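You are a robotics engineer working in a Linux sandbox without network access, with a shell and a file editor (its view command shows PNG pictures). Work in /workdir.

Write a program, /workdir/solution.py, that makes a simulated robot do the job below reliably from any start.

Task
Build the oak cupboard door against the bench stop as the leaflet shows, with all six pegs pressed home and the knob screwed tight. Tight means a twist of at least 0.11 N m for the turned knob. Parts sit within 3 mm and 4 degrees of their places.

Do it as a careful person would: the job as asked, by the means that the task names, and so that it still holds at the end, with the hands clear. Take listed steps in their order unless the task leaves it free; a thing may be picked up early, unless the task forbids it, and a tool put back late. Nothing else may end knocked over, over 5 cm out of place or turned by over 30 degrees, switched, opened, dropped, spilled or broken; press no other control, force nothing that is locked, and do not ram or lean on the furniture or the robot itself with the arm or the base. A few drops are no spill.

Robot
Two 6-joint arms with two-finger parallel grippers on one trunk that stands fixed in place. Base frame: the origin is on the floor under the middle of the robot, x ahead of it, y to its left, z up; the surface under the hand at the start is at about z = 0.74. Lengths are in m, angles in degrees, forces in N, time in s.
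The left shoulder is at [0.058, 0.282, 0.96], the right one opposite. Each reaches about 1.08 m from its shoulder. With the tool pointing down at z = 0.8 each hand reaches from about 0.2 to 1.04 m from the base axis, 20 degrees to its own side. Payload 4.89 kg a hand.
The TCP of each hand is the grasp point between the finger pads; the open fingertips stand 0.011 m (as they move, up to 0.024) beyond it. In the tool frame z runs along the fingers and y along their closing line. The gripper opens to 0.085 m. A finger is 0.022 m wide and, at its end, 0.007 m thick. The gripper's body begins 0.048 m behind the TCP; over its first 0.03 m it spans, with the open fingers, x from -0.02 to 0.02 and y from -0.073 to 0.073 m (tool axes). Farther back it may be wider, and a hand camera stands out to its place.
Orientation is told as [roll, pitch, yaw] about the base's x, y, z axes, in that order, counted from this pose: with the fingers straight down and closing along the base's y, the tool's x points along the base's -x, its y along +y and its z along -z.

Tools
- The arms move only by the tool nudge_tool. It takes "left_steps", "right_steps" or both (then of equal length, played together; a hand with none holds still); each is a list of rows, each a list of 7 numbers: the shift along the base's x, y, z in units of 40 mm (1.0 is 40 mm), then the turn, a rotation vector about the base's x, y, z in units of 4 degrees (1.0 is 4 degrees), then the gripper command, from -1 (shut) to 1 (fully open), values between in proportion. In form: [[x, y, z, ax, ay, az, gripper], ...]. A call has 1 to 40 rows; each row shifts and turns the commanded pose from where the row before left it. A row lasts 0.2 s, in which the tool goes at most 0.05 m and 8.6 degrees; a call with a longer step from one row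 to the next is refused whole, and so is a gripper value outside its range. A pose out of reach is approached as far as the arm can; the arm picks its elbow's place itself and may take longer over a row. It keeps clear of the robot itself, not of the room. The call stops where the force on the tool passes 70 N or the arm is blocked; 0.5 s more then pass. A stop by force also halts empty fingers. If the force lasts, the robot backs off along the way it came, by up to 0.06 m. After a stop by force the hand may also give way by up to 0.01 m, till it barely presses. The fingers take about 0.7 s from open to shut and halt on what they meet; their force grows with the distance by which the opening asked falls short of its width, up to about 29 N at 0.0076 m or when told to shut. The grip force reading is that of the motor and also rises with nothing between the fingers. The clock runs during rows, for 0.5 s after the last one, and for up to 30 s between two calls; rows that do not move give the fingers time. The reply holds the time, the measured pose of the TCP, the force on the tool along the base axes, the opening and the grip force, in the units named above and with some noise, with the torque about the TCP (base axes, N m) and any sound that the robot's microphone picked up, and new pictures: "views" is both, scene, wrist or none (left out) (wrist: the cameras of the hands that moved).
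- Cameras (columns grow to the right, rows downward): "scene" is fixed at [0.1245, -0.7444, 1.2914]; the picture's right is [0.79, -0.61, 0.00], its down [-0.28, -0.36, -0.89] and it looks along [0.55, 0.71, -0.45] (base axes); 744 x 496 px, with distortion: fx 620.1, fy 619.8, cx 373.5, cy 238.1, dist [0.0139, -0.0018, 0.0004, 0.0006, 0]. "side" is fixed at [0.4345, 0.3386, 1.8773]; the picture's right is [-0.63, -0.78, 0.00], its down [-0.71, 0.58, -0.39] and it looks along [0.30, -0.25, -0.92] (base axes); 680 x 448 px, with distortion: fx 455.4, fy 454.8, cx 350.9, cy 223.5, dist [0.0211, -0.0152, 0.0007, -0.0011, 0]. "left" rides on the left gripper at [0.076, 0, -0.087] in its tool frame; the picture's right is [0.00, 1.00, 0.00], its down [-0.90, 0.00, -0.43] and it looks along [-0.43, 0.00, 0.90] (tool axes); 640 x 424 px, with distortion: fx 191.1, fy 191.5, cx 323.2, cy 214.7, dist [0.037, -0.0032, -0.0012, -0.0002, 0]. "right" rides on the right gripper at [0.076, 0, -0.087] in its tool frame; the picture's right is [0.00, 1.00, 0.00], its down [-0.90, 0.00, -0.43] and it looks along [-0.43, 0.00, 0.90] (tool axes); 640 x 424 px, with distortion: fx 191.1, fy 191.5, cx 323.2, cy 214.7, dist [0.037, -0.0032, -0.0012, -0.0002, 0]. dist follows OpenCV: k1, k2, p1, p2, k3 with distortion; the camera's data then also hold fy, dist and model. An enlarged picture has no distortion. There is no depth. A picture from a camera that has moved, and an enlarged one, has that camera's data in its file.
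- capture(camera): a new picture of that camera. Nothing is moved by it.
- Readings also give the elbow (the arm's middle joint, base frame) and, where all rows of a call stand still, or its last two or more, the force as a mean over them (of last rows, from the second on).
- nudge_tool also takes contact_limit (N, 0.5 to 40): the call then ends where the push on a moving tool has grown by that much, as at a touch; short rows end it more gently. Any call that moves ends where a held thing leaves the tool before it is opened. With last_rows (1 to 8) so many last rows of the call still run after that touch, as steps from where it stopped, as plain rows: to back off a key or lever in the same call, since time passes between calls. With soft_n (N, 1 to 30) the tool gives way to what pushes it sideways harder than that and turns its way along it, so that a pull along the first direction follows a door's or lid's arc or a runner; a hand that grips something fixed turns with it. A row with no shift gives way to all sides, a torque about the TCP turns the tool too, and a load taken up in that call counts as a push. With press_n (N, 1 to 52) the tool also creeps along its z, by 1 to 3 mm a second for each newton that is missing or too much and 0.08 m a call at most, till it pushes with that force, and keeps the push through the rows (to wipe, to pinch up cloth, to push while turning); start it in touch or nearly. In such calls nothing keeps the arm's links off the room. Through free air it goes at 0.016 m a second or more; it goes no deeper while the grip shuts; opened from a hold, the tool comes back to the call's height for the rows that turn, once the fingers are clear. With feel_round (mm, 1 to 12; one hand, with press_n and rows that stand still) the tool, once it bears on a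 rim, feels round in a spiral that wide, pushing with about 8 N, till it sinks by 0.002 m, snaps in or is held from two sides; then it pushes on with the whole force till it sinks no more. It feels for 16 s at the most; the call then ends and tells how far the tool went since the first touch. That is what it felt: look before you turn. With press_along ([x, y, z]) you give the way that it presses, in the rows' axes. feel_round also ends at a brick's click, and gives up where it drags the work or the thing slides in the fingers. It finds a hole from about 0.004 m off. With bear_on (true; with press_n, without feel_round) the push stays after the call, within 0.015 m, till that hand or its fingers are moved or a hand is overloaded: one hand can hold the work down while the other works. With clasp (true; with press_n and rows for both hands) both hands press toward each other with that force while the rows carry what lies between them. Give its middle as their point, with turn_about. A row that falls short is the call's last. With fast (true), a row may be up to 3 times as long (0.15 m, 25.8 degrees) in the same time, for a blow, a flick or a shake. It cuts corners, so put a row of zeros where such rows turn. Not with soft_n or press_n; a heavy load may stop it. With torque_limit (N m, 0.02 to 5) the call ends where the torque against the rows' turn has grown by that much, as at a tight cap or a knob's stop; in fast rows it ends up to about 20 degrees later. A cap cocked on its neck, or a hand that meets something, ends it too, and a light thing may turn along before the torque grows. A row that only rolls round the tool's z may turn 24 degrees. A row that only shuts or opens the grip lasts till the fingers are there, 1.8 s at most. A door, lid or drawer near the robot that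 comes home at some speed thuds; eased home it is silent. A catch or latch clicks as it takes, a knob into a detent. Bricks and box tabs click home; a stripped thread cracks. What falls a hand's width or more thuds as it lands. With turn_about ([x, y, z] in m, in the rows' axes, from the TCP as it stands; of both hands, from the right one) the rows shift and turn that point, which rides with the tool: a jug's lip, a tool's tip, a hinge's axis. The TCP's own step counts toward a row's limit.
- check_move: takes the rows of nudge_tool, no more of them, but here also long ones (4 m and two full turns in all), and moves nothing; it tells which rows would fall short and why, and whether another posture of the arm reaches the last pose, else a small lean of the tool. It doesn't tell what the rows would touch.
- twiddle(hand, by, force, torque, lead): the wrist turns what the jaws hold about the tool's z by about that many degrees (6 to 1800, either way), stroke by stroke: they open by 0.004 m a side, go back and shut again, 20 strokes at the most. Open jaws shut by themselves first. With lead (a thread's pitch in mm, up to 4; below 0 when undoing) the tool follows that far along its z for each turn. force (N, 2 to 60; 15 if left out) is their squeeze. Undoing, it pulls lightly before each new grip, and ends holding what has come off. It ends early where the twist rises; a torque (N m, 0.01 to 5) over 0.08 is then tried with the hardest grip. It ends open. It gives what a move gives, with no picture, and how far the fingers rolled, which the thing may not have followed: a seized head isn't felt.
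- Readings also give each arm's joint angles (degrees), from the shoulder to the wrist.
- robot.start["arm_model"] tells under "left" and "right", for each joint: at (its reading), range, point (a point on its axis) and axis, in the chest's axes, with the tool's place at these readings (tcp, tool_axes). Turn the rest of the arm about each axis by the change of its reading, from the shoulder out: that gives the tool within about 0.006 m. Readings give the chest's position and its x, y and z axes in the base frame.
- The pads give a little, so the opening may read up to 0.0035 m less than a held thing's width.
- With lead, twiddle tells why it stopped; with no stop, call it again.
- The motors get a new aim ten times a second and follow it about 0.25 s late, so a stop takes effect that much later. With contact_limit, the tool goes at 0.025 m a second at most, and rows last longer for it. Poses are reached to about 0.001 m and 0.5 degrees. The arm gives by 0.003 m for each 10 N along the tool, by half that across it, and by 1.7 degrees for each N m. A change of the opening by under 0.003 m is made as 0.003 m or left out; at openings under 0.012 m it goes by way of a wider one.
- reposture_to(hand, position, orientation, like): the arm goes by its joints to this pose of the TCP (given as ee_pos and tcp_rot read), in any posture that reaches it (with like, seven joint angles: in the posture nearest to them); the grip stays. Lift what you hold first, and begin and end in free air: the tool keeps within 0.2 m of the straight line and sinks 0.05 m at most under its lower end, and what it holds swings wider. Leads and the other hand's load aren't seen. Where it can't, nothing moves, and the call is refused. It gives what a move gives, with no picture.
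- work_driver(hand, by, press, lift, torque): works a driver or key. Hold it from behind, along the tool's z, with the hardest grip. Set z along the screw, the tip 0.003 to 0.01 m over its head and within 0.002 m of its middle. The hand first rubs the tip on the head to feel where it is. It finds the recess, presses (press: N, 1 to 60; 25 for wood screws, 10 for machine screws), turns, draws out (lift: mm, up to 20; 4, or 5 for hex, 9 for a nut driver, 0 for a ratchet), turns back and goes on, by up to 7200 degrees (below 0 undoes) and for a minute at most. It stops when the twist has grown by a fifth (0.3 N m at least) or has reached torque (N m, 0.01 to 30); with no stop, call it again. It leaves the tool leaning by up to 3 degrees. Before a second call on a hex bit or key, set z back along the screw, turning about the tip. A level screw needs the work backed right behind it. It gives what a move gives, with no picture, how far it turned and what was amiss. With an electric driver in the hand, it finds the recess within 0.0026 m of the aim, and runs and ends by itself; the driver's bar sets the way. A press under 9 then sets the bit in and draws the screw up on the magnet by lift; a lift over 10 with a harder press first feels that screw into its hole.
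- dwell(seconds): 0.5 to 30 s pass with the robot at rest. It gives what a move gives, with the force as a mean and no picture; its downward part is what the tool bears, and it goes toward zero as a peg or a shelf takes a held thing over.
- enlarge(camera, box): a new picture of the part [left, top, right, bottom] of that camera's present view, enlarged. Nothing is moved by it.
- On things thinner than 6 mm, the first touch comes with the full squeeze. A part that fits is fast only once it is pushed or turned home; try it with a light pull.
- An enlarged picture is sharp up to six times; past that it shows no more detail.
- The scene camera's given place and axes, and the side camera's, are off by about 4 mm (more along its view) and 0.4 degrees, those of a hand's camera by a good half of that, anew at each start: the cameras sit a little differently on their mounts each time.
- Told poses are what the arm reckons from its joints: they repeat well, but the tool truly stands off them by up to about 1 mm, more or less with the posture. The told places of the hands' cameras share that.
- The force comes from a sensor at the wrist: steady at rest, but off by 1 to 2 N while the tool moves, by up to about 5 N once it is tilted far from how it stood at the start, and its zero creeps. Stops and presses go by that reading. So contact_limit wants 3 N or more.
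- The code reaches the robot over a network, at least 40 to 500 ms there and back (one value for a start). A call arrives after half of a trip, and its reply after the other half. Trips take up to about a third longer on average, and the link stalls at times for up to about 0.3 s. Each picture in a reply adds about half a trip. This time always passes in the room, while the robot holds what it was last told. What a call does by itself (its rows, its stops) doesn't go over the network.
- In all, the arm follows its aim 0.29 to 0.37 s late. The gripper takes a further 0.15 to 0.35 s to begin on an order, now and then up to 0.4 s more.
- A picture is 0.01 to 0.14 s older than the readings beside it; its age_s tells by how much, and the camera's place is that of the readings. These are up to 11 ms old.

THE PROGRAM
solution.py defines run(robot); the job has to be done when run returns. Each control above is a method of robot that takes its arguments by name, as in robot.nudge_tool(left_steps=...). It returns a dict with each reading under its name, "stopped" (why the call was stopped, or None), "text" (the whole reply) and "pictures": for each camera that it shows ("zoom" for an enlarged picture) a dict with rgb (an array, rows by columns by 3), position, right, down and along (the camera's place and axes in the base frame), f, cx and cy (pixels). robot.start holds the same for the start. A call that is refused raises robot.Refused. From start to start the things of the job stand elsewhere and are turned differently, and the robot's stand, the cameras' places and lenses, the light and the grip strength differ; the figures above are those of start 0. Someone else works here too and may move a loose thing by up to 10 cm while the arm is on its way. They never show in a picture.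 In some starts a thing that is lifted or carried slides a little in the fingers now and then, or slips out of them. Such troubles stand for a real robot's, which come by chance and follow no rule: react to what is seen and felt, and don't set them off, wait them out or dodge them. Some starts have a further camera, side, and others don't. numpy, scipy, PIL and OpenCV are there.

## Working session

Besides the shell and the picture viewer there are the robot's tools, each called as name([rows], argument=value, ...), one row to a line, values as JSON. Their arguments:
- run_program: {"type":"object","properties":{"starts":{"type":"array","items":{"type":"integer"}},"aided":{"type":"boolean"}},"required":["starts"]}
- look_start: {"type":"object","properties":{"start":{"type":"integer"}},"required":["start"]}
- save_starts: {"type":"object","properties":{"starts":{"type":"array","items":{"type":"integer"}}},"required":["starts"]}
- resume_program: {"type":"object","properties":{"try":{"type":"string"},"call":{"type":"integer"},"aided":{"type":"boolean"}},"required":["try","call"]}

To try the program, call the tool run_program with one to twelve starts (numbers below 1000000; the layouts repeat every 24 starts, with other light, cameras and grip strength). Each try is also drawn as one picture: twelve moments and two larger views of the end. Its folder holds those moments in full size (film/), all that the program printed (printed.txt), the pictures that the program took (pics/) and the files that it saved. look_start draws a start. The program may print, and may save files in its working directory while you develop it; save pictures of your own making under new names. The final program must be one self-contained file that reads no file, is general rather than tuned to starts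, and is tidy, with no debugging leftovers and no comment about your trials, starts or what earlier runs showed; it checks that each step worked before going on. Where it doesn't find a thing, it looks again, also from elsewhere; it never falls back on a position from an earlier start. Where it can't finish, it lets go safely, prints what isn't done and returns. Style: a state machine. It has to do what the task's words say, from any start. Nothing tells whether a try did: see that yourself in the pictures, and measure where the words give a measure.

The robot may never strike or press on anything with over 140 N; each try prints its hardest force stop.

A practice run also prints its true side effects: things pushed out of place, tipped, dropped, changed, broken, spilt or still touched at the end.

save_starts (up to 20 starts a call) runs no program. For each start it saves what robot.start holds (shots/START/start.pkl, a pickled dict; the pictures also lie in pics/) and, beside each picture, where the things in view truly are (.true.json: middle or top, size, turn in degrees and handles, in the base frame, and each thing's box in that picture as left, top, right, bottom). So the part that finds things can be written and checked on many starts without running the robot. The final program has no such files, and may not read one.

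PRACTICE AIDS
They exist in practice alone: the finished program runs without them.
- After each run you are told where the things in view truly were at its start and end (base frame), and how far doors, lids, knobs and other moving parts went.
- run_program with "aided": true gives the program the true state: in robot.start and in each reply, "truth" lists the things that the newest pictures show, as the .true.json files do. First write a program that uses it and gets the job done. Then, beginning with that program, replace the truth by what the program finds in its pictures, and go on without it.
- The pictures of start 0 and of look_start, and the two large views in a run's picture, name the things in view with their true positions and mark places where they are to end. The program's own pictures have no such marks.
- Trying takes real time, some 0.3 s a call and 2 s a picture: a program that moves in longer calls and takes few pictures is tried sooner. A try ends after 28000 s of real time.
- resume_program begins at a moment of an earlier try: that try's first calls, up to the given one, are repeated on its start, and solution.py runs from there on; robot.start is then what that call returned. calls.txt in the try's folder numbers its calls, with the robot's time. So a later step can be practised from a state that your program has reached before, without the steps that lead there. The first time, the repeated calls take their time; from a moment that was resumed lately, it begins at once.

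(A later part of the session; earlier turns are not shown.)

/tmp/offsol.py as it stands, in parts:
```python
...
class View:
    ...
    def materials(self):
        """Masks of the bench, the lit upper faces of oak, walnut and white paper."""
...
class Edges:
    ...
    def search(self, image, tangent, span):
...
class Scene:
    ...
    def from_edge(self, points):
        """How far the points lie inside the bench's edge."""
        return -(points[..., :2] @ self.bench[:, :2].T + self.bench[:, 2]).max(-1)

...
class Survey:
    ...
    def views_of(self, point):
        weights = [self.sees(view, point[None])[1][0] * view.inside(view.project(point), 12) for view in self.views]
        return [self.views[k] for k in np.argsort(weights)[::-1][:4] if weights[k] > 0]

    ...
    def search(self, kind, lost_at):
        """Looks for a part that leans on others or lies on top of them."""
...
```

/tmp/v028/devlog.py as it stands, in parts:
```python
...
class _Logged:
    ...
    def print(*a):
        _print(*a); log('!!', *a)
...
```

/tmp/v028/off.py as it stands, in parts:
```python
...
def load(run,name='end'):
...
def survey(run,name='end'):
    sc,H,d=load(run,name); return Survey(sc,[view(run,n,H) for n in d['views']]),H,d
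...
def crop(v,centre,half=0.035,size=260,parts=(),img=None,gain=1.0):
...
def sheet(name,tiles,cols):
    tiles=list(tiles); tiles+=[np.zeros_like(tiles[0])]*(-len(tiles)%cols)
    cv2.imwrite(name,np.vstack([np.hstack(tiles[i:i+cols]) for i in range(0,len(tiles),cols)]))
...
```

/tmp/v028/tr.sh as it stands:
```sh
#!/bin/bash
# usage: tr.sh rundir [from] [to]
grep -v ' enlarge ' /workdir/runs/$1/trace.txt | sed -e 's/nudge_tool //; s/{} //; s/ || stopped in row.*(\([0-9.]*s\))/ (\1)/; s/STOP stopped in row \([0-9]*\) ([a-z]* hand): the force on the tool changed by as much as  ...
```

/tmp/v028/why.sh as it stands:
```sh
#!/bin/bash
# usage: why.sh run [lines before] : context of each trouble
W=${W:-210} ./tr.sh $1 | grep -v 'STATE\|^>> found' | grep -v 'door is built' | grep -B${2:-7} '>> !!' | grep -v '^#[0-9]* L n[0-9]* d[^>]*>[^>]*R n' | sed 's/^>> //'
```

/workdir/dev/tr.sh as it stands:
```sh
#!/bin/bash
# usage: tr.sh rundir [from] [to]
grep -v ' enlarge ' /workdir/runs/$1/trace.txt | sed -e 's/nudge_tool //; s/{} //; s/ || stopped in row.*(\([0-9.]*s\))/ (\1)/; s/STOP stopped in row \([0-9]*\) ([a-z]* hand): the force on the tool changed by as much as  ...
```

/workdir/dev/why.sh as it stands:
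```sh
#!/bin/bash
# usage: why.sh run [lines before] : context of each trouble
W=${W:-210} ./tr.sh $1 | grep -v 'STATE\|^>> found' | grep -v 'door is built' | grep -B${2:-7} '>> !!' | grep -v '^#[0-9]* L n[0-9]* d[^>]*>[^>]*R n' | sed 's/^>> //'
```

View /tmp/a.png

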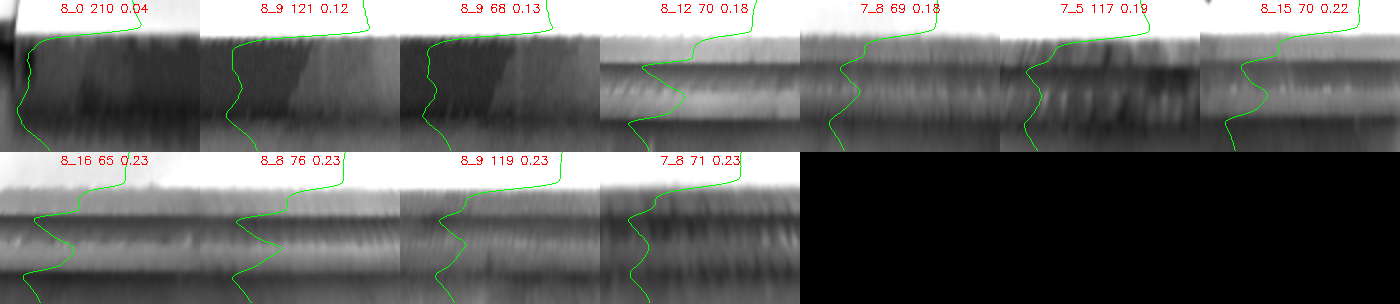

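```bash
cd /workdir/dev; cat > t1.py <<'EOF'
import pickle,numpy as np
R=pickle.load(open('/tmp/grooves.pkl','rb'))
A=[]
for s,run,vn,im,p0,top in R:
    strips=im.reshape(len(im),10,-1).mean(2)
    p=strips[top+8:top+34]; dk=np.minimum.accumulate(p); rise=np.median(((p-dk)/(p+dk+10)).max(0))
    up=strips[top+5:top+10].mean(0); slot=strips[top+12:top+19].min(0); drop=np.median((up-slot)/(up+slot+10))
    A.append((s,rise,drop))
A=np.array(A); neg=A[A[:,0]<0.15]; pos=A[A[:,0]>0.15]
print('neg',np.sort(neg[:,1])[-8:].round(2),np.sort(neg[:,2])[-8:].round(2)); print('pos',np.sort(pos[:,1])[:8].round(2),np.sort(pos[:,2])[:8].round(2))
EOF
python3 t1.py
cat > t1.py <<'EOF'
from off import *
S,H,d=survey('028_start9','s0464') if os.path.exists('/workdir/runs/028_start9/s0464.pkl') else None
T=[]
for c in ((1.046,0.677,0.746),(0.9238,0.2176,0.746)):
  for v in S.views_of(np.array(c))[:2]: T.append(crop(v,np.array(c),0.1,300))
print(S.scene.from_edge(np.array([1.046,0.677])))
sheet('/tmp/a.png',T,4)
EOF
ls ../runs/028_start9/s0*; python3 t1.py
```

```text
neg [0.01 0.01 0.01 0.01 0.01 0.01 0.01 0.02] [0.05 0.05 0.05 0.05 0.05 0.05 0.06 0.09]
pos [0.19 0.19 0.22 0.22 0.23 0.23 0.24 0.24] [-0.16 -0.15 -0.15 -0.14 -0.12 -0.11  0.22  0.22]
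../runs/028_start9/s0002.pkl
../runs/028_start9/s0100.pkl
../runs/028_start9/s0128.pkl
../runs/028_start9/s0465.pkl
../runs/028_start9/s0487.pkl
../runs/028_start9/s0509.pkl
../runs/028_start9/s0531.pkl
../runs/028_start9/s0553.pklTraceback (most recent call last):
  File "/workdir/dev/t1.py", line 2, in <module>
    S,H,d=survey('028_start9','s0464') if os.path.exists('/workdir/runs/028_start9/s0464.pkl') else None
    ^^^^^
TypeError: cannot unpack non-iterable NoneType object
```

```bash
cd /workdir/dev; sed -i "s/S,H,d=survey.*/S,H,d=survey('028_start9','s0465')/" t1.py; python3 t1.py
```

```text
0.0040793127334970425
```

View /tmp/a.png

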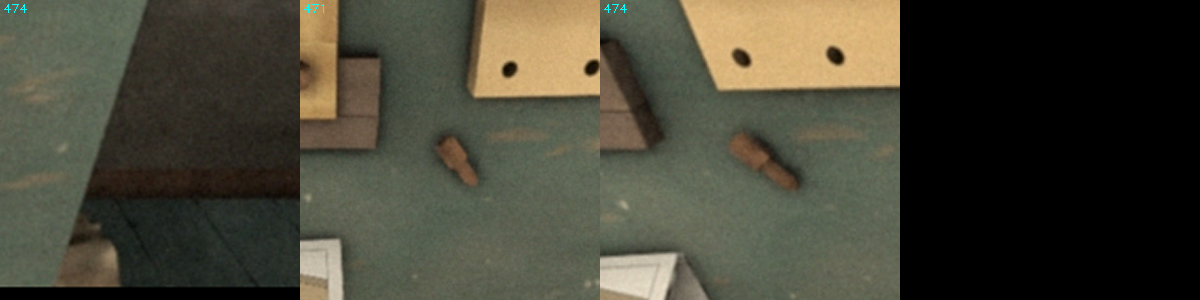

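```bash
cd /workdir/dev; W=190 ./tr.sh 028_start15 | grep -v STATE | awk '/start_knob/{c++} c==1' | grep -v '^#[0-9]* L n[0-9]* d[^>]*>[^>]*R n' | head -48 | cut -c1-170;  W=190 ./tr.sh 028_start15 | grep -v STATE | awk '/start_knob/{c++} c==2' | head -22 | cut -c1-170
```

```text
>> start_knob knob right (780.9 -190.6 20.0 y0.0 p90 r0) aim [20.0,0.0,0.0] gap 0.039 cost 0.11 to (668.9 -12.6 41.0 y0.0 p90 r0) [20.0,0.0,0.0]
>> reach knob right (780.9 -190.6 20.0 y0.0 p90 r0) aim [20.0,0.0,0.0] gap 0.039 cost 0.00 
#436 R n8 d[5.4,1.3,46.3] g-0.09 -> [0.7815,-0.1912,0.8205] [-0.4,0.2,19.9] F[0.4,0.5,0.3] gap 0.0387 t=892.5
>> fit knob v 437 (780.9 -190.3 20.0 y0.0 p90 r0) d [-0.1,0.3,0.0] h1.00
#438 {cl4} R n3 d[-0.1,0.2,-45.0] g-0.09 -> [0.7812,-0.1913,0.7758] [-0.4,0.2,19.9] F[0.6,0.2,0.8] gap 0.0387 t=895.4
#439 R n1 d[0.0,0.0,0.0] g-1.00 -> [0.7812,-0.1913,0.7761] [-0.3,-0.3,19.9] F[0.8,0.5,1.1] gap 0.0276 t=896.8
#440 R n14 d[-112.1,177.8,41.3] g-1.00 -> [0.6689,-0.0129,0.817] [-0.1,0.1,19.9] F[-0.1,0.3,0.3] gap 0.0276 t=900.5
>> fit knob v 441 (667.9 -12.6 61.4 y-154.3 p88 r-1) d [-0.6,-0.5,0.5] h0.97 s0.94
>> fit knob v 441 (668.0 -12.6 61.4 y-154.9 p88 r-1) d [-0.6,-0.5,0.5] h0.95 s0.94
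>> fit knob v 441 (668.3 -12.5 60.3 y19.5 p84 r2) d [-0.3,-0.3,-0.6] h0.90 s0.14
>> fit stile v 442 (668.5 48.9 -1.8 y90.2 p-0 r0) d [-0.5,-1.0,-1.8] b1.00 h0.16 l1.00 r0.39
#443 R n4 d[-0.1,-1.2,-10.2] g-1.00 -> [0.6687,-0.0144,0.8064] [-0.1,0.1,19.9] F[0.0,0.7,0.7] gap 0.0276 t=902.7
#444 {cl4} R n1 d[0.1,0.0,-8.8] g-1.00 -> [0.6686,-0.014,0.8037] [-0.2,0.2,19.9] F[-0.1,0.6,-2.8] gap 0.0276 t=904.0 TOUCH
#445 R n3 d[1.8,0.1,3.2] g-1.00 -> [0.6705,-0.0142,0.8084] [0.5,-0.2,19.9] F[0.0,0.5,0.4] gap 0.0276 t=905.4
#446 {cl4} R n1 d[-0.0,0.1,-9.5] g-1.00 -> [0.6705,-0.0141,0.8056] [0.5,-0.2,19.9] F[0.2,0.1,0.5] gap 0.0276 t=906.6 TOUCH
#447 R n3 d[-2.9,-0.8,1.3] g-1.00 -> [0.6675,-0.0155,0.8067] [-0.1,0.1,19.9] F[-0.4,0.7,0.1] gap 0.0276 t=908.0
#448 {cl4} R n1 d[0.0,0.2,-8.9] g-1.00 -> [0.6674,-0.0154,0.8058] [-0.1,0.1,19.9] F[-0.4,0.3,0.3] gap 0.0276 t=909.2 TOUCH
#449 R n3 d[1.1,2.4,1.1] g-1.00 -> [0.6696,-0.0125,0.8069] [-0.1,0.1,20.4] F[-0.4,0.1,0.0] gap 0.0276 t=910.6
#450 {cl4} R n1 d[-0.4,-0.2,-9.0] g-1.00 -> [0.6686,-0.0132,0.8029] [-0.1,0.1,20.4] F[0.6,0.5,1.2] gap 0.0276 t=911.9 TOUCH
#451 R n3 d[0.9,-2.6,4.0] g-1.00 -> [0.6697,-0.0153,0.8069] [-0.1,0.0,19.9] F[-0.3,0.9,0.3] gap 0.0276 t=913.3
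#452 {cl4} R n1 d[-0.1,-0.2,-9.0] g-1.00 -> [0.6696,-0.0153,0.8046] [-0.1,0.1,19.9] F[0.2,0.6,0.0] gap 0.0276 t=914.5 TOUCH
#453 R n3 d[2.2,1.9,2.3] g-1.00 -> [0.672,-0.0131,0.8069] [0.1,-0.4,19.9] F[-0.3,0.4,-0.4] gap 0.0276 t=915.9
#454 {cl4} R n1 d[-0.1,-0.1,-9.0] g-1.00 -> [0.672,-0.0131,0.8052] [0.1,-0.4,19.9] F[-0.1,0.7,0.5] gap 0.0276 t=917.1 TOUCH
#455 R n3 d[-5.8,-2.3,1.7] g-1.00 -> [0.666,-0.0156,0.807] [-0.1,0.1,19.9] F[0.8,0.7,0.1] gap 0.0276 t=918.5
#456 {cl4} R n1 d[0.1,0.1,-9.1] g-1.00 -> [0.666,-0.0156,0.8053] [-0.1,0.1,19.9] F[-0.1,0.9,1.1] gap 0.0276 t=919.8 TOUCH
#457 R n3 d[3.9,3.1,1.6] g-1.00 -> [0.6696,-0.0127,0.8067] [-0.1,0.1,19.9] F[-0.3,0.4,0.2] gap 0.0276 t=921.1
#458 {cl4} R n1 d[0.1,0.1,-8.9] g-1.00 -> [0.6696,-0.0126,0.8051] [-0.1,0.1,19.9] F[-0.5,0.3,2.1] gap 0.0276 t=922.3 TOUCH
#459 R n3 d[-1.5,-3.7,1.8] g-1.00 -> [0.6684,-0.0164,0.8069] [-0.1,0.1,19.9] F[0.1,0.5,0.1] gap 0.0276 t=923.7
#460 {cl4} R n1 d[-0.1,0.0,-9.0] g-1.00 -> [0.6684,-0.0164,0.8052] [0.1,-0.4,20.4] F[0.2,0.6,1.8] gap 0.0276 t=924.9 TOUCH
#461 R n3 d[2.5,1.1,1.7] g-1.00 -> [0.6708,-0.0158,0.8071] [-0.1,0.1,19.9] F[0.0,0.6,0.0] gap 0.0276 t=926.3
#462 {cl4} R n1 d[0.0,0.2,-9.1] g-1.00 -> [0.6707,-0.0155,0.8045] [-0.1,0.1,19.9] F[-0.2,0.4,0.2] gap 0.0276 t=927.5 TOUCH
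#463 R n3 d[-3.6,2.0,2.4] g-1.00 -> [0.6674,-0.0132,0.807] [0.4,0.3,19.9] F[0.1,0.0,0.3] gap 0.0276 t=928.9
#464 {cl4} R n1 d[-0.1,-0.1,-9.1] g-1.00 -> [0.6674,-0.0131,0.8051] [0.4,0.3,19.9] F[-0.1,0.8,2.0] gap 0.0276 t=930.1 TOUCH
#465 R n3 d[5.8,0.2,1.8] g-1.00 -> [0.6732,-0.0135,0.8072] [-0.1,0.1,19.9] F[0.2,0.4,0.5] gap 0.0276 t=931.5
#466 {cl4} R n1 d[0.0,0.2,-9.1] g-1.00 -> [0.6734,-0.0133,0.8042] [-0.1,0.1,19.9] F[-0.1,0.8,1.1] gap 0.0276 t=932.8 TOUCH
#467 R n3 d[-8.6,-2.6,2.7] g-1.00 -> [0.6644,-0.0158,0.8073] [-0.1,0.1,19.9] F[0.4,0.3,0.8] gap 0.0276 t=934.2
#468 {cl4} R n1 d[0.1,-0.0,-9.2] g-1.00 -> [0.6643,-0.0157,0.8053] [-0.1,0.0,20.0] F[0.6,-0.2,1.8] gap 0.0276 t=935.4 TOUCH
>> !! the knob screwed tight: the way in was not found
#469 R n11 d[-24.2,-176.0,-1.4] g-1.00 -> [0.6407,-0.1918,0.804] [-0.1,0.0,20.0] F[0.4,0.3,0.6] gap 0.0276 t=938.5
#470 {cl4} R n6 d[0.4,-0.2,-99.9] g-1.00 -> [0.6407,-0.1915,0.7751] [-0.1,0.0,20.0] F[-0.2,0.1,1.6] gap 0.0276 t=940.8 TOUCH
#471 R n1 d[0.0,0.0,0.0] g-0.09 -> [0.6406,-0.1915,0.7751] [-0.1,0.0,20.0] F[0.0,-0.1,0.9] gap 0.0387 t=942.2
#472 R n15 d[-140.1,-359.2,175.1] g1.00 -> [0.4997,-0.5507,0.951] [0.1,-0.2,0.0] F[0.2,0.8,-0.1] gap 0.0852 t=946.0
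>> fit stile v 480 (830.5 49.4 0.0 y-90.0 p-0 r0) d [-0.2,-0.3,0.0] b1.00 f1.00 h0.08 l0.87 r0.80
>> found 1.0s rack(807.7 355.2 0.0 y90.0 p-0 r0)0.98 knob(638.3 -192.3 20.0 y0.0 p90 r0)0.97 missing {}
>> start_knob knob right (638.3 -192.3 20.0 y0.0 p90 r0) aim [-0.0,0.0,0.0] gap 0.039 cost 0.18 to (668.5 -12.2 41.0 y0.0 p90 r0) [-0.0,0.0,0.0]
>> reach knob right (638.3 -192.3 20.0 y0.0 p90 r0) aim [-0.0,0.0,0.0] gap 0.039 cost 0.08 
#492 R n14 d[138.4,357.9,-129.6] g-0.09 -> [0.6399,-0.1929,0.8207] [-0.1,0.0,0.3] F[-0.2,0.0,0.7] gap 0.0393 t=973.2
>> fit knob v 493 (638.4 -192.1 20.0 y0.0 p90 r0) d [0.0,0.2,0.0] h1.00
#494 {cl4} R n3 d[-0.3,0.1,-45.0] g-0.09 -> [0.6391,-0.1932,0.7762] [-0.1,0.0,0.3] F[-0.3,0.4,0.6] gap 0.0393 t=976.1
#495 R n1 d[0.0,0.0,0.0] g-1.00 -> [0.6391,-0.1932,0.7763] [-0.1,-0.1,-0.2] F[-0.5,0.5,0.9] gap 0.0276 t=977.5
#496 R n11 d[30.2,180.1,41.3] g-1.00 -> [0.6696,-0.0138,0.8167] [0.1,0.0,0.2] F[0.1,-0.1,0.2] gap 0.0276 t=980.6
>> fit knob v 497 (668.1 -13.3 61.0 y177.4 p89 r0) d [-0.7,-0.2,0.6] h0.97 s1.00
>> fit knob v 497 (668.2 -13.3 61.0 y-179.7 p88 r-0) d [-0.6,-0.2,0.6] h0.97 s1.00
>> fit knob v 497 (668.4 -13.3 60.0 y1.1 p84 r0) d [-0.4,-0.2,-0.4] h0.93 s0.00
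>> fit stile v 498 (667.8 47.7 -0.1 y90.0 p-0 r0) d [-1.0,-2.6,-0.1] b1.00 f0.69 h0.00 l1.00 r0.65
#499 R n3 d[-0.8,-2.3,-8.5] g-1.00 -> [0.6686,-0.016,0.8094] [0.1,0.0,0.2] F[-0.1,0.3,0.2] gap 0.0276 t=982.7
#500 {cl4} R n1 d[-0.0,0.2,-9.3] g-1.00 -> [0.6687,-0.0154,0.805] [0.0,0.0,0.2] F[-0.4,0.3,0.4] gap 0.0276 t=984.0 TOUCH
#501 R n3 d[1.4,-0.1,3.6] g-1.00 -> [0.6701,-0.0156,0.8091] [0.2,0.0,-0.3] F[-0.3,0.7,-0.1] gap 0.0276 t=985.3
#502 {cl4} R n1 d[-0.0,0.0,-9.2] g-1.00 -> [0.6703,-0.0157,0.8056] [0.2,0.0,-0.3] F[-0.3,0.8,0.3] gap 0.0276 t=986.6 TOUCH
#503 R n3 d[-3.2,0.2,3.0] g-1.00 -> [0.6671,-0.0154,0.809] [-0.1,0.4,0.2] F[0.4,0.4,0.4] gap 0.0276 t=988.0
#504 {cl4} R n1 d[-0.0,-0.0,-9.1] g-1.00 -> [0.6671,-0.0154,0.8062] [-0.1,0.4,0.2] F[0.3,0.3,0.5] gap 0.0276 t=989.3 TOUCH
#505 R n3 d[1.5,1.4,2.4] g-1.00 -> [0.6683,-0.0142,0.8089] [-0.2,-0.3,-0.3] F[-0.1,-0.3,0.1] gap 0.0276 t=990.7
#506 {cl4} R n1 d[0.1,0.1,-9.1] g-1.00 -> [0.6686,-0.0143,0.8041] [-0.4,-0.3,-0.3] F[0.7,0.4,-0.5] gap 0.0276 t=991.9 TOUCH
#507 R n3 d[-0.0,-2.7,4.5] g-1.00 -> [0.669,-0.0168,0.8099] [0.2,0.0,0.2] F[-0.3,0.9,-0.2] gap 0.0276 t=993.3
#508 {cl4} R n1 d[-0.2,-0.1,-9.4] g-1.00 -> [0.6683,-0.0173,0.8054] [0.2,0.0,0.2] F[-0.2,0.7,0.4] gap 0.0276 t=994.7 TOUCH
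#509 R n3 d[3.3,1.8,3.2] g-1.00 -> [0.6714,-0.0146,0.8086] [0.2,0.0,0.2] F[-0.4,0.9,-0.1] gap 0.0276 t=996.0
```

```bash
cd /workdir/dev; W=170 ./why.sh 028_start6 3 | tail -5; W=170 ./why.sh 028_start0 3; grep -h '>> found' ../runs/028_start0/trace.txt | grep -o 'found\|rail([^)]*)[0-9.]*' | tr '\n' ' ' | sed 's/found/\n/g'; for s in 6 13; do echo; grep -h '>> found' ../runs/028_start$s/trace.txt | head -2| grep -o 'found\|peg([^)]*)[0-9.]*' | tr '\n' ' ' | sed 's/found/\n/g'; done
```

```text
--
#511 L n1 d[0.0,0.0,0.0] g-0.09 -> [0.6188,0.0377,0.8008] [0.1,-0.1,-99.7] F[0.4,-0.4,-0.5] gap 0.0388 t=1070.8
reach knob left (619.2 37.1 47.9 y0.0 p90 r0) aim [-100.0,0.0,0.0] gap 0.039 cost -0.10 
fit knob v 512 (619.4 38.9 47.9 y0.0 p90 r0) d [0.3,1.8,0.0] h0.53 s0.94
!! the knob screwed tight: the knob is not where it was
#38 L n10 d[0.2,-41.2,-15.0] g1.00 -> [0.5439,0.0306,0.8647] [0.0,-19.8,90.2] F[-0.2,-0.2,-0.6] gap 0.0851 t=73.9
fit stile v 21 (539.5 103.3 0.2 y90.8 p-0 r0) d [-0.0,0.0,0.0] b0.25 f0.12 h0.20 l0.68 r0.69
fit stile v 21 (539.5 103.4 0.7 y-89.2 p-0 r0) d [-0.0,0.0,0.0] b0.12 f0.25 h0.01 l0.69 r0.68
!! calibrating the cameras: the left camera could not be calibrated
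--
#119 L n24 d[-447.9,7.8,122.1] g1.00 -> [0.4993,0.5503,0.948] [-0.2,0.1,0.1] F[0.4,-0.4,-0.2] gap 0.0851 t=261.7
#120 R n19 d[171.7,549.6,-140.0] g0.20 -> [0.671,-0.0019,0.8107] [0.2,-0.2,31.1] F[0.5,0.2,0.3] gap 0.0511 t=266.6
fit rail v 121 (672.2 -0.6 0.0 y31.1 p-0 r0) d [0.1,0.1,0.0] b0.00 h0.10 l0.88 r0.88
!! the rails in the hinge stile: the rail is not where it was
--
reach rail left (672.2 -0.9 0.0 y31.1 p-0 r0) aim [31.0,0.0,0.0] gap 0.051 cost 0.13 
#142 L n19 d[172.2,-550.9,-139.8] g0.20 -> [0.6719,-0.001,0.8089] [0.1,-0.2,30.8] F[-0.1,-0.3,0.8] gap 0.0511 t=308.8
fit rail v 143 (671.6 -0.8 0.0 y31.1 p-0 r0) d [-0.6,0.1,0.0] b0.00 h0.14 l0.88 r0.88
!! the rails in the hinge stile: the rail is not where it was
--
#186 {cl4} L n3 d[0.3,0.2,-45.1] g0.20 -> [0.6757,0.4037,0.7642] [0.1,0.0,83.7] F[-0.1,-0.3,-0.7] gap 0.0511 t=399.4
#187 L n1 d[0.0,0.0,0.0] g-1.00 -> [0.6757,0.4037,0.7642] [0.1,0.0,83.7] F[0.0,-0.5,0.3] gap 0.04 t=401.8
#188 L n18 d[24.3,-228.3,30.2] g-1.00 -> [0.6789,0.3749,0.8139] [0.3,-0.4,73.0] F[-0.6,-0.5,-0.3] gap 0.0 t=403.8 STOP stopped in row 5 (left hand): the held thing left t
!! the rails in the hinge stile: stopped in row 5 (left hand): the held thing left the tool; the commanded pose is now the measured one
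--
reach rail left (673.7 386.0 0.0 y83.2 p-0 r0) aim [83.0,0.0,0.0] gap 0.051 cost 0.03 
#213 L n9 d[-129.1,-60.6,-17.7] g0.20 -> [0.6739,0.3856,0.8091] [-0.2,0.0,83.3] F[0.5,-0.6,0.0] gap 0.0507 t=450.9
fit rail v 214 (673.9 386.1 0.0 y83.1 p-0 r0) d [0.2,0.1,0.0] b0.00 h0.14 l0.88 r0.88
!! the rails in the hinge stile: the rail is not where it was
--
#400 {cl4} R n3 d[0.3,-0.6,-44.9] g0.20 -> [0.7582,-0.3264,0.765] [-0.1,0.0,90.3] F[-0.3,0.1,0.6] gap 0.0511 t=905.5
#401 R n1 d[0.0,0.0,0.0] g-1.00 -> [0.7583,-0.3264,0.7652] [-0.1,0.0,90.3] F[-0.5,0.1,0.9] gap 0.04 t=907.9
#402 R n19 d[-123.4,463.3,30.1] g-1.00 -> [0.7088,-0.2354,0.7989] [-0.2,0.1,90.2] F[-0.2,0.0,0.1] gap 0.0 t=909.9 STOP stopped in row 6 (right hand): the held thing left 
!! the boards in their grooves: stopped in row 6 (right hand): the held thing left the tool; the commanded pose is now the measured one

 rail(672.1 -0.7 0.0 y31.1 p-0 r0)0.60 rail(676.1 403.7 0.0 y83.8 p-0 r0)1.00 rail(897.0 421.5 0.0 y100.5 p-0 r0)1.00 
 rail(672.2 -0.9 0.0 y31.1 p-0 r0)0.61 rail(897.1 421.4 0.0 y100.5 p-0 r0)1.00 rail(676.0 403.6 0.0 y83.8 p-0 r0)0.99 
 rail(897.3 421.3 0.0 y100.5 p-0 r0)0.99 rail(676.2 403.5 0.0 y83.8 p-0 r0)0.99 rail(686.8 7.6 -0.4 y31.1 p-0 r-0)1.00 
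 rail(673.7 386.0 0.0 y83.2 p-0 r0)0.61 rail(897.0 421.5 0.0 y100.5 p-0 r0)1.00 
 rail(897.0 421.5 0.0 y100.5 p-0 r0)0.97 rail(675.7 403.1 0.0 y83.1 p-0 r0)0.99 
 

 peg(728.7 344.8 32.0 y0.0 p90 r0)0.66 peg(693.6 461.2 6.6 y-117.0 p-0 r0)0.93 peg(936.9 392.7 6.6 y-98.9 p-0 r0)0.96 peg(829.5 400.5 6.6 y-129.8 p-0 r0)0.93 peg(853.4 445.8 6.6 y62.0 p-0 r0)0.87 
 peg(729.5 344.9 32.0 y0.0 p90 r0)0.72 peg(729.8 435.2 32.0 y0.0 p90 r0)0.69 peg(829.2 400.2 6.6 y-130.3 p-0 r0)0.97 peg(936.6 392.7 6.6 y-99.0 p-0 r0)0.97 peg(853.5 445.9 6.6 y61.6 p-0 r0)0.96 peg(693.5 460.9 6.6 y-117.0 p-0 r0)0.91 

 peg(831.3 252.6 32.0 y0.0 p90 r0)0.81 peg(826.4 297.4 32.0 y0.0 p90 r0)0.87 peg(676.8 321.1 6.6 y-12.7 p-0 r0)0.92 peg(730.2 275.3 6.6 y-89.5 p-0 r0)0.96 peg(718.4 41.0 6.6 y109.2 p-0 r0)0.99 
 peg(830.7 252.0 32.0 y0.0 p90 r0)0.69 peg(826.4 297.5 32.0 y0.0 p90 r0)0.88 peg(730.4 275.5 6.6 y-89.9 p-0 r0)0.88 peg(677.1 321.1 6.6 y-13.4 p-0 r0)0.98 peg(718.5 40.8 6.6 y108.8 p-0 r0)0.99 peg(829.7 176.9 6.6 y166.7 p-0 r0)0.68 
```

```bash
cd /workdir/dev; cat vf.py; G=1.3 python3 vf.py 028_start15 442 498; cp /tmp/a.png /tmp/b.png; grep 'fit stile v' ../runs/028_start0/trace.txt | head -5; cat > t1.py <<'EOF'
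from off import *
T=[]
for run,c in (('028_start13',(0.821,0.18,0.746)),('028_start6',(0.729,0.435,0.772))):
  S,H,d=survey(run,'s0002'); c=np.array(c)
  for v in S.views_of(c)[:4]: T.append(crop(v,c,0.05,200))
  for v in S.views_of(c)[:4]: T.append(crop(v,c,0.05,200,img=v.redness*0.7+100*v.materials['walnut']))
sheet('/tmp/a.png',T,8)
EOF
python3 t1.py
```

```text
# vf.py run n1 n2 ... : shows views with the fits made on them (green: result, red: start)
from off import *
os.system("rm -f /tmp/a.png"); run=sys.argv[1]; sc,H,d=load(run); T=[]
for n in map(int,sys.argv[2:]):
    v=view(run,n,H); im=np.clip(v.rgb[...,::-1]*float(os.environ.get('G',1.0)),0,255).astype(np.uint8).copy()
    for vs,kind,p0,p1 in d['fits']:
        if n in vs:
            shp=SHAPES.get(kind) or SHAPES[os.environ.get('K','peg')]
            for p,c in((p0,(0,0,255)),(p1,(0,255,0))):
                for q in v.project(apply(p,shp.outline(apply(inverse(p),v.eye)).points)): cv2.circle(im,tuple(np.round(q).astype(int)),0,c,1)
    im=cv2.resize(im,(640,424)); cv2.putText(im,str(n),(3,14),0,0.5,(255,255,0)); T.append(im)
sheet('/tmp/a.png',T,2)
>> fit stile v 21 (539.5 103.3 0.2 y90.8 p-0 r0) d [-0.0, 0.0, 0.0] b0.25 f0.12 h0.20 l0.68 r0.69
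>> fit stile v 21 (539.5 103.4 0.7 y-89.2 p-0 r0) d [-0.0, 0.0, 0.0] b0.12 f0.25 h0.01 l0.69 r0.68
>> fit stile v 61 (540.0 47.3 -1.4 y90.5 p-0 r0) d [0.0, 0.0, 0.0] b1.00 f1.00 h1.00 l1.00 r1.00
>> fit stile v 61 (540.0 47.3 -1.5 y-89.5 p-0 r0) d [0.0, 0.0, 0.0] b1.00 f1.00 h0.00 l1.00 r1.00
>> fit stile v 82 (830.3 50.9 0.0 y-90.0 p-0 r0) d [1.4, 2.9, 0.0] b1.00 f1.00 h1.00 l1.00 r1.00
```

View /tmp/b.png

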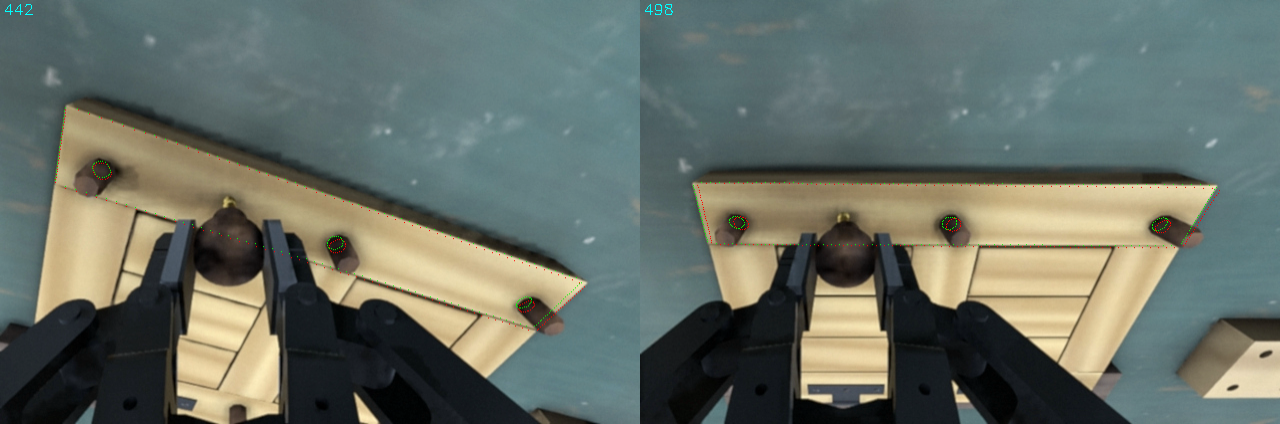

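View /tmp/a.png

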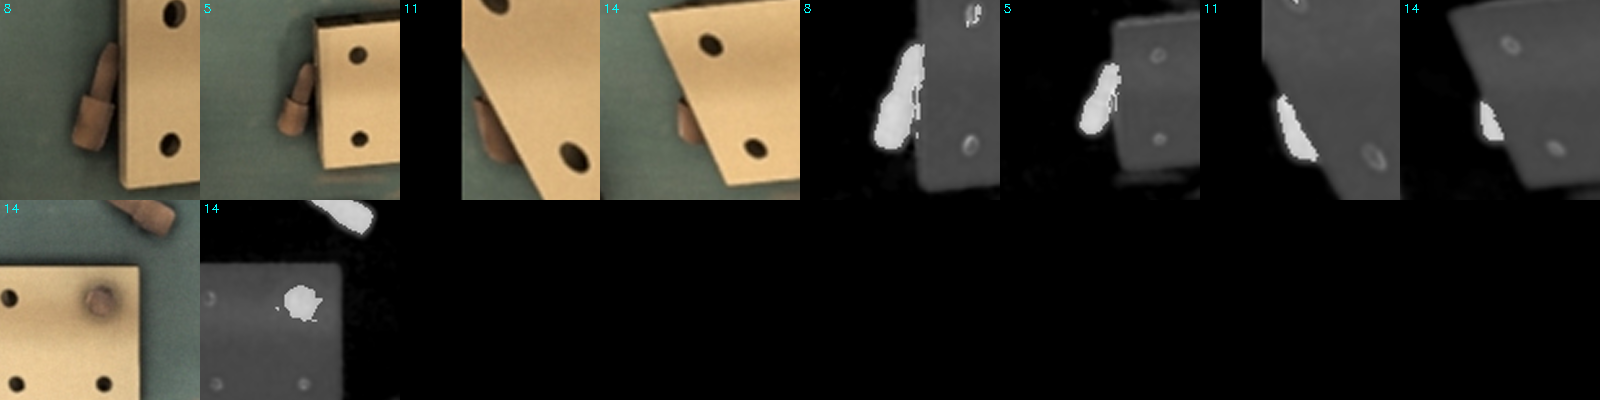

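```bash
cd /workdir/dev; cat > t4.py <<'EOF'
import re,glob,sys,pickle,numpy as np,math
def P(s):
    m=re.search(r'-> \[(.*?)\] \[(.*?)\] F\[(.*?)\]',s); return [np.array(eval(g)) for g in m.groups()]
for f in sorted(sum((glob.glob(f'/workdir/runs/{r}_*/trace.txt') for r in sys.argv[1:]),[])):
    L=[l for l in open(f) if ' enlarge ' not in l]
    for i,l in enumerate(L):
        if "'torque_limit'" in l:
            j=i
            while 'fit stile' not in L[j]: j-=1
            hov=P(L[j-4])[0]; sd=re.search(r' d (\[.*?\])',L[j]).group(1)
            tr=[np.round(1e3*(P(x)[0]-hov+(0,0,0.02)),1).tolist() for x in L[j+2:i:2]]
            print(f.split('/')[-2][2:],sd,re.search(r' d (\[.*?\])',L[j-3]).group(1),str(tr).replace(', ',','), 'after turn',round(1e3*(P(l)[0]-hov)[2]+20,1))
EOF
python3 t4.py 026 027 028
```

```text
6_start1 [0.1, -0.5, -0.1] [-0.5, -0.1, 1.0] [[0.3,-1.7,5.5]] after turn 5.1
6_start2 [0.0, 0.1, 0.3] [-0.2, -0.3, 1.2] [[0.2,-0.3,6.1]] after turn 5.8
7_start3 [-0.3, 0.0, 0.1] [-0.5, 0.5, 0.7] [[-0.2,0.0,6.0]] after turn 5.5
7_start5 [-0.1, -0.5, 0.0] [-0.3, -0.3, 1.1] [[0.0,0.1,6.1]] after turn 5.7
7_start7 [-0.2, -0.3, -0.2] [-0.4, -0.2, 1.0] [[-0.4,0.1,6.0]] after turn 5.6
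7_start8 [-0.0, -0.3, -0.1] [-0.6, 0.3, 0.5] [[0.0,-0.7,6.4]] after turn 5.9
8_start0 [-0.3, 0.2, 0.3] [-0.3, 0.1, 0.9] [[-1.1,0.7,8.3],[1.1,0.4,8.5],[-2.8,0.8,8.2],[-1.4,2.0,8.4],[-0.1,-1.1,6.0]] after turn 5.9
8_start10 [-0.4, 0.3, -0.1] [-0.7, -0.0, 1.1] [[-0.7,-0.7,5.8]] after turn 5.4
8_start11 [-0.2, -0.2, -0.2] [-0.3, -0.2, 0.9] [[-0.3,-0.8,8.2],[0.9,-0.1,7.4],[-1.5,-0.4,8.1],[0.3,1.5,8.1],[-0.5,-2.3,7.9],[2.6,-0.4,7.6],[-4.1,-0.4,8.0],[1.9,0.3,6.9],[-1.9,-1.5,7.9],[0.9,-1.4,5.7]] after turn 4.8
8_start12 [-0.3, -0.1, -0.1] [-0.8, -0.4, 0.8] [[0.5,-0.8,6.2]] after turn 5.9
8_start13 [-0.7, 1.4, 0.3] [-0.3, -0.2, 1.2] [[-1.2,1.8,5.9]] after turn 5.5
8_start15 [-1.0, -2.6, -0.1] [-0.7, -0.2, 0.6] [[-0.9,-1.6,8.3],[0.7,-1.9,8.9],[-2.5,-1.6,9.5],[-1.0,-0.5,7.4],[-1.3,-3.5,8.7],[2.0,-0.8,8.7],[-4.1,-1.8,8.6],[0.3,-0.8,6.7]] after turn 5.1
8_start4 [-0.3, 0.0, 0.2] [-0.8, 0.1, 0.9] [[0.0,0.2,5.9]] after turn 5.5
8_start6 [0.4, -0.4, -0.7] [-0.4, -0.4, 0.9] [[-0.1,0.0,6.0]] after turn 5.6
8_start8 [-0.7, 0.2, -0.0] [-0.2, 0.4, 0.8] [[-0.2,0.3,5.8]] after turn 5.4
8_start9 [-0.8, 0.8, -0.1] [-0.4, 0.4, 0.7] [[-0.7,0.7,6.8]] after turn 6.3
```

```bash
cd /workdir/dev; W=150 ./tr.sh 028_start16 352 402 | grep -v 'STATE\|fit peg\|reach' | cut -c1-150 | head -60; grep 'fit stile v' ../runs/028_start9/trace.txt | tail -16 | cut -c1-110
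```

```text
#352 R n3 d[-0.1,-0.5,0.7] g-1.00 -> [0.5842,0.043,0.7661] [0.2,-0.2,-90.1] F[-0.2,0.4,-0.4] gap 0.04 t=653.5
#353 {cl10} R n4 d[51.6,-0.0,0.1] g-1.00 -> [0.6358,0.0425,0.7662] [0.2,-0.2,-90.1] F[-1.1,0.4,-0.3] gap 0.04 t=656.3
#354 R n1 d[0.0,0.0,0.0] g0.20 -> [0.6357,0.0424,0.7662] [0.2,-0.2,-90.1] F[-1.0,0.6,0.0] gap 0.0508 t=657.9
#355 R n19 d[-37.9,24.5,30.8] g-0.29 -> [0.598,0.067,0.7973] [-0.3,0.2,0.0] F[-0.7,0.6,-0.1] gap 0.0295 t=662.5
#356 {cl4} R n2 d[-0.0,0.0,-30.1] g-0.29 -> [0.5976,0.067,0.7675] [-0.3,0.2,0.0] F[-0.7,0.4,0.1] gap 0.0295 t=664.5
#357 {cl12} R n4 d[45.4,0.1,-0.2] g-0.29 -> [0.6297,0.0667,0.7667] [0.4,0.2,0.0] F[-3.0,0.3,0.7] gap 0.0299 t=666.9 TOUCH
#358 R n1 d[-4.0,-0.0,0.0] g-0.29 -> [0.6258,0.0671,0.7668] [0.4,0.0,0.0] F[-0.4,0.2,-0.7] gap 0.0295 t=667.9
#359 R n9 d[110.2,-40.7,107.1] g1.00 -> [0.7367,0.026,0.8743] [-0.3,-0.2,0.1] F[-0.9,0.3,-0.5] gap 0.0853 t=670.5
>> fit stile v 360 (781.0 0.4 0.0 y-90.0 p-0 r0) d [0.0,0.1,0.0] b1.00 f1.00 h0.01 l0.87 r0.96
>> fit rail v 360 (699.9 127.6 0.0 y-1.4 p-0 r0) d [-0.2,-0.1,0.0] b1.00 h0.58 l1.00 r1.00
>> fit rail v 360 (700.0 1.9 0.0 y178.8 p-0 r0) d [0.1,-0.1,0.0] f1.00 h0.83 l1.00 r1.00
>> fit rail v 360 (700.1 -124.2 0.0 y-0.5 p-0 r0) d [0.4,-0.1,0.0] b1.00 h0.54 l1.00 r1.00
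>> fit board v 360 (660.6 65.9 0.0 y-90.0 p-0 r0) d [-1.2,0.0,0.0] l1.00 r1.00
>> lay stile right (499.0 -29.1 0.0 y89.7 p-0 r0) aim [90.0,0.0,0.0] gap 0.051 cost 0.12 to (581.0 2.9 0.0 y90.0 p-0 r0) [90.0,0.0,0.0]
#361 R n17 d[-238.1,-19.3,-64.0] g0.20 -> [0.4977,0.0066,0.8102] [0.0,0.1,89.9] F[0.0,0.3,0.1] gap 0.0511 t=675.1
>> fit stile v 362 (499.1 -29.5 0.0 y89.7 p-0 r0) d [0.1,-0.4,0.0] h1.00 l1.00 r1.00
#363 {cl4} R n3 d[0.3,-0.3,-45.0] g0.20 -> [0.498,0.0069,0.7653] [0.0,0.1,89.9] F[-0.4,0.4,-0.3] gap 0.0511 t=677.9
#364 R n1 d[0.0,0.0,0.0] g-1.00 -> [0.4981,0.0069,0.7653] [0.0,0.0,89.8] F[-0.7,0.7,0.4] gap 0.04 t=679.4
#365 R n9 d[81.8,32.6,30.1] g-1.00 -> [0.5801,0.0397,0.7953] [0.0,0.0,89.9] F[-0.9,0.7,-2.1] gap 0.04 t=682.1
#366 {cl4} R n2 d[-0.0,-0.1,-34.0] g-1.00 -> [0.5803,0.0393,0.7655] [0.0,0.0,89.8] F[-0.4,0.7,0.4] gap 0.04 t=684.4 TOUCH
#367 R n1 d[0.0,0.0,0.0] g0.20 -> [0.5802,0.0393,0.7654] [0.0,0.0,89.8] F[-0.4,0.1,0.0] gap 0.0511 t=685.8
>> fit stile v 368 (580.4 3.0 0.0 y89.9 p-0 r0) d [-0.8,0.1,0.0] h1.00 l1.00 r1.00
#369 R n18 d[40.4,-159.9,31.0] g-0.15 -> [0.6209,-0.1208,0.7961] [-0.2,-0.2,0.1] F[-0.3,0.1,0.1] gap 0.036 t=690.4
#370 {cl4} R n2 d[-0.1,0.1,-29.9] g-0.15 -> [0.6206,-0.1205,0.7669] [-0.2,-0.2,0.1] F[-0.4,0.4,0.0] gap 0.036 t=692.4
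#371 R n1 d[0.0,0.0,0.0] g-1.00 -> [0.6206,-0.1208,0.7668] [0.1,0.1,-0.1] F[-0.6,-0.6,0.0] gap 0.0241 t=694.0
#372 R n1 d[0.0,0.0,0.0] g-0.15 -> [0.6206,-0.1208,0.7668] [0.2,0.1,0.4] F[-0.7,0.5,-0.1] gap 0.036 t=695.4
#373 R n10 d[115.3,122.0,107.2] g1.00 -> [0.7357,0.0015,0.8742] [0.0,0.0,-0.1] F[-0.4,0.3,-0.5] gap 0.085 t=698.2
>> fit stile v 374 (780.8 0.6 0.0 y-89.9 p-0 r0) d [-0.2,0.2,0.0] b1.00 f1.00 h0.01 l0.77 r0.98
>> fit rail v 374 (699.7 127.5 0.0 y-1.4 p-0 r0) d [0.3,-0.1,0.0] b1.00 h0.54 l1.00 r1.00
>> fit rail v 374 (699.7 2.2 0.0 y178.8 p-0 r0) d [-0.0,0.2,0.0] f1.00 h0.75 l1.00 r1.00
>> fit rail v 374 (699.7 -123.1 0.0 y-1.1 p-0 r0) d [-0.4,1.1,0.0] b1.00 h0.58 l1.00 r1.00
#375 R n17 d[-156.4,37.5,-63.9] g0.08 -> [0.5797,0.0388,0.8105] [-0.2,-0.3,89.8] F[-1.0,0.5,-0.2] gap 0.0461 t=702.8
>> fit stile v 376 (580.4 3.1 0.0 y89.9 p-0 r0) d [-0.0,0.1,0.0] h1.00 l1.00 r1.00
#377 {cl4} R n3 d[-0.1,0.2,-45.2] g0.08 -> [0.5798,0.0389,0.765] [-0.2,-0.3,89.8] F[-0.7,0.0,-0.3] gap 0.0461 t=705.5
#378 R n1 d[0.0,0.0,0.0] g-1.00 -> [0.5798,0.039,0.7652] [0.0,-0.1,89.8] F[-0.5,0.6,0.2] gap 0.04 t=707.6
#379 R n3 d[-0.3,0.7,0.3] g-1.00 -> [0.5794,0.0393,0.7653] [0.1,-0.1,90.2] F[-0.3,-0.1,-0.2] gap 0.04 t=709.0
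#380 {cl10} R n1 d[19.8,0.2,0.0] g-1.00 -> [0.5992,0.0403,0.7652] [0.0,-0.1,90.3] F[-1.6,0.6,-0.3] gap 0.04 t=710.5
#381 R n1 d[0.0,0.0,0.0] g0.08 -> [0.5994,0.0402,0.7652] [-0.1,-0.1,90.3] F[-1.0,0.4,-0.6] gap 0.0464 t=711.9
#382 R n19 d[-37.8,-38.7,19.5] g1.00 -> [0.5615,0.0013,0.785] [0.0,0.2,-0.1] F[-0.4,0.5,-0.5] gap 0.0853 t=716.6
#383 {cl4} R n2 d[-0.0,-0.0,-30.1] g1.00 -> [0.5618,0.0011,0.7554] [0.0,0.2,-0.1] F[-0.3,0.5,0.0] gap 0.0853 t=718.5
#384 {cl12} R n4 d[40.4,0.1,-0.2] g1.00 -> [0.5871,0.0009,0.7553] [0.0,0.2,0.0] F[-1.4,0.4,-0.2] gap 0.0853 t=720.7 TOUCH
#385 R n1 d[-4.0,-0.0,0.0] g1.00 -> [0.5836,0.0013,0.7553] [0.0,0.2,-0.1] F[0.3,0.7,-0.7] gap 0.0853 t=721.7
#386 R n8 d[111.3,0.4,118.6] g1.00 -> [0.6947,0.0016,0.8733] [0.0,0.1,0.4] F[-1.2,-0.2,-0.6] gap 0.0853 t=724.1
>> fit stile v 387 (780.9 0.7 0.0 y-89.9 p-0 r0) d [0.2,0.0,0.0] b1.00 f1.00 h0.04 l0.71 r0.89
>> fit rail v 387 (699.9 127.2 0.0 y-1.1 p-0 r0) d [-0.0,-0.3,0.0] l1.00 r1.00
>> fit rail v 387 (699.9 2.0 0.0 y179.0 p-0 r0) d [-0.0,-0.2,0.0] l1.00 r1.00
>> fit rail v 387 (699.9 -123.3 0.0 y-1.0 p-0 r0) d [-0.0,-0.3,0.0] l1.00 r1.00
>> fit stile v 387 (618.3 3.4 0.0 y90.0 p-0 r0) d [-0.9,-1.1,0.0] b1.00 f1.00 h1.00 l1.00 r1.00
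>> stand_peg peg left (820.2 382.5 6.6 y-74.5 p-0 r0) aim [106.0,-45.0,0.0] gap 0.024 cost 0.54 to (623.3 3.4 36.0 y-80.0 p90 r0) [100.0,45.0,0.0]
#388 R n18 d[-195.6,-550.6,76.2] g1.00 -> [0.4988,-0.5486,0.9498] [-0.2,-0.1,0.0] F[-0.1,0.8,-0.5] gap 0.0853 t=729.6
#389 L n21 d[316.8,-155.1,-139.3] g-0.43 -> [0.8174,0.3948,0.8091] [0.0,44.9,105.2] F[-2.2,0.8,0.5] gap 0.0241 t=734.6
#391 {cl4} L n3 d[-0.5,-0.0,-47.7] g-0.43 -> [0.8172,0.3945,0.7649] [0.1,44.9,105.7] F[-2.3,0.4,1.0] gap 0.0241 t=737.7 TOUCH
#392 L n3 d[-0.7,0.2,1.0] g-0.43 -> [0.8157,0.395,0.766] [0.1,44.9,105.7] F[-2.3,0.8,0.4] gap 0.0241 t=739.0
#393 L n1 d[0.0,0.0,0.0] g-1.00 -> [0.8157,0.395,0.766] [0.1,44.9,105.7] F[-2.2,0.9,0.5] gap 0.0133 t=740.4
#394 L n22 d[-189.4,-410.4,47.6] g-1.00 -> [0.6258,-0.0156,0.8134] [0.2,-44.9,99.7] F[0.1,0.4,-1.3] gap 0.0133 t=745.7
>> fit stile v 396 (618.4 4.3 -0.4 y90.0 p-0 r0) d [0.2,1.0,-0.4] f0.00 h1.00 l0.78 r1.00
#397 L n3 d[0.4,1.0,-8.2] g-1.00 -> [0.6262,-0.0141,0.8054] [0.2,-44.8,99.7] F[0.0,0.7,-1.2] gap 0.0133 t=747.5
#398 {cl4} L n1 d[0.2,-0.1,-9.0] g-1.00 -> [0.6264,-0.0141,0.8028] [0.2,-44.9,99.7] F[0.9,0.4,-1.0] gap 0.0133 t=748.7 TOUCH
#399 L n3 d[0.0,1.5,2.5] g-1.00 -> [0.6266,-0.0122,0.8053] [0.2,-44.9,100.2] F[0.4,0.6,-1.8] gap 0.0133 t=750.1
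#400 {cl4} L n1 d[-0.1,-0.1,-9.0] g-1.00 -> [0.6264,-0.0125,0.8027] [0.3,-44.9,100.1] F[0.5,0.9,-0.6] gap 0.0133 t=751.3 TOUCH
>> fit stile v 387 (738.5 -429.8 0.0 y45.3 p-0 r0) d [-0.1, -0.0, 0.0] h1.00 l1.00 r1.00
>> fit stile v 393 (679.8 1.8 0.0 y90.1 p-0 r0) d [-1.2, 0.9, 0.0] h1.00 l1.00 r1.00
>> fit stile v 394 (679.9 1.8 0.0 y90.1 p-0 r0) d [0.0, 0.0, 0.0] h1.00 l1.00 r1.00
>> fit stile v 405 (880.4 0.7 0.0 y-90.1 p-0 r0) d [-0.2, -0.2, 0.0] b1.00 f1.00 h0.00 l0.70 r0.70
>> fit stile v 405 (718.9 1.4 0.0 y90.1 p-0 r0) d [-1.2, -0.1, 0.0] b1.00 f1.00 h1.00 l1.00 r0.86
>> fit stile v 423 (718.9 1.2 0.3 y90.1 p-0 r0) d [-0.0, -0.2, 0.3] f1.00 h1.00 l1.00 r0.65
>> fit stile v 448 (719.1 1.6 -0.0 y90.1 p-0 r0) d [0.1, 0.2, -0.0] f1.00 h1.00 l1.00 r0.81
>> fit stile v 475 (880.6 0.9 0.0 y-90.0 p-0 r0) d [0.2, 0.1, 0.0] b1.00 f0.99 h0.09 l0.84 r0.70
>> fit stile v 497 (880.9 0.8 0.0 y-89.9 p-0 r0) d [0.2, -0.1, 0.0] b1.00 f1.00 h0.01 l0.84 r0.71
>> fit stile v 519 (881.0 0.7 0.0 y-89.8 p-0 r0) d [0.1, -0.1, 0.0] b0.98 f1.00 h0.04 l0.84 r0.65
>> fit stile v 537 (880.8 1.2 0.0 y-89.9 p-0 r0) d [-0.2, 0.5, 0.0] b1.00 f1.00 h0.01 l0.83 r0.70
>> fit stile v 559 (880.9 1.2 0.0 y-89.8 p-0 r0) d [0.1, 0.0, 0.0] b1.00 f1.00 h0.02 l0.77 r0.71
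>> fit stile v 578 (718.9 2.0 0.2 y90.2 p-0 r0) d [-0.5, 1.1, 0.2] b1.00 h0.73 l0.97 r0.85
>> fit stile v 594 (718.6 1.7 -0.1 y90.2 p-0 r0) d [-0.8, 0.8, -0.1] b1.00 f0.69 h0.04 l1.00 r0.86
>> fit stile v 618 (880.7 1.2 0.0 y-90.0 p-0 r0) d [-0.3, -0.0, 0.0] b1.00 f1.00 h0.04 l0.74 r0.87
>> fit stile v 618 (718.8 2.6 0.0 y90.0 p-0 r0) d [-0.9, 1.3, 0.0] b1.00 f1.00 h0.00 l1.00 r0.91
```

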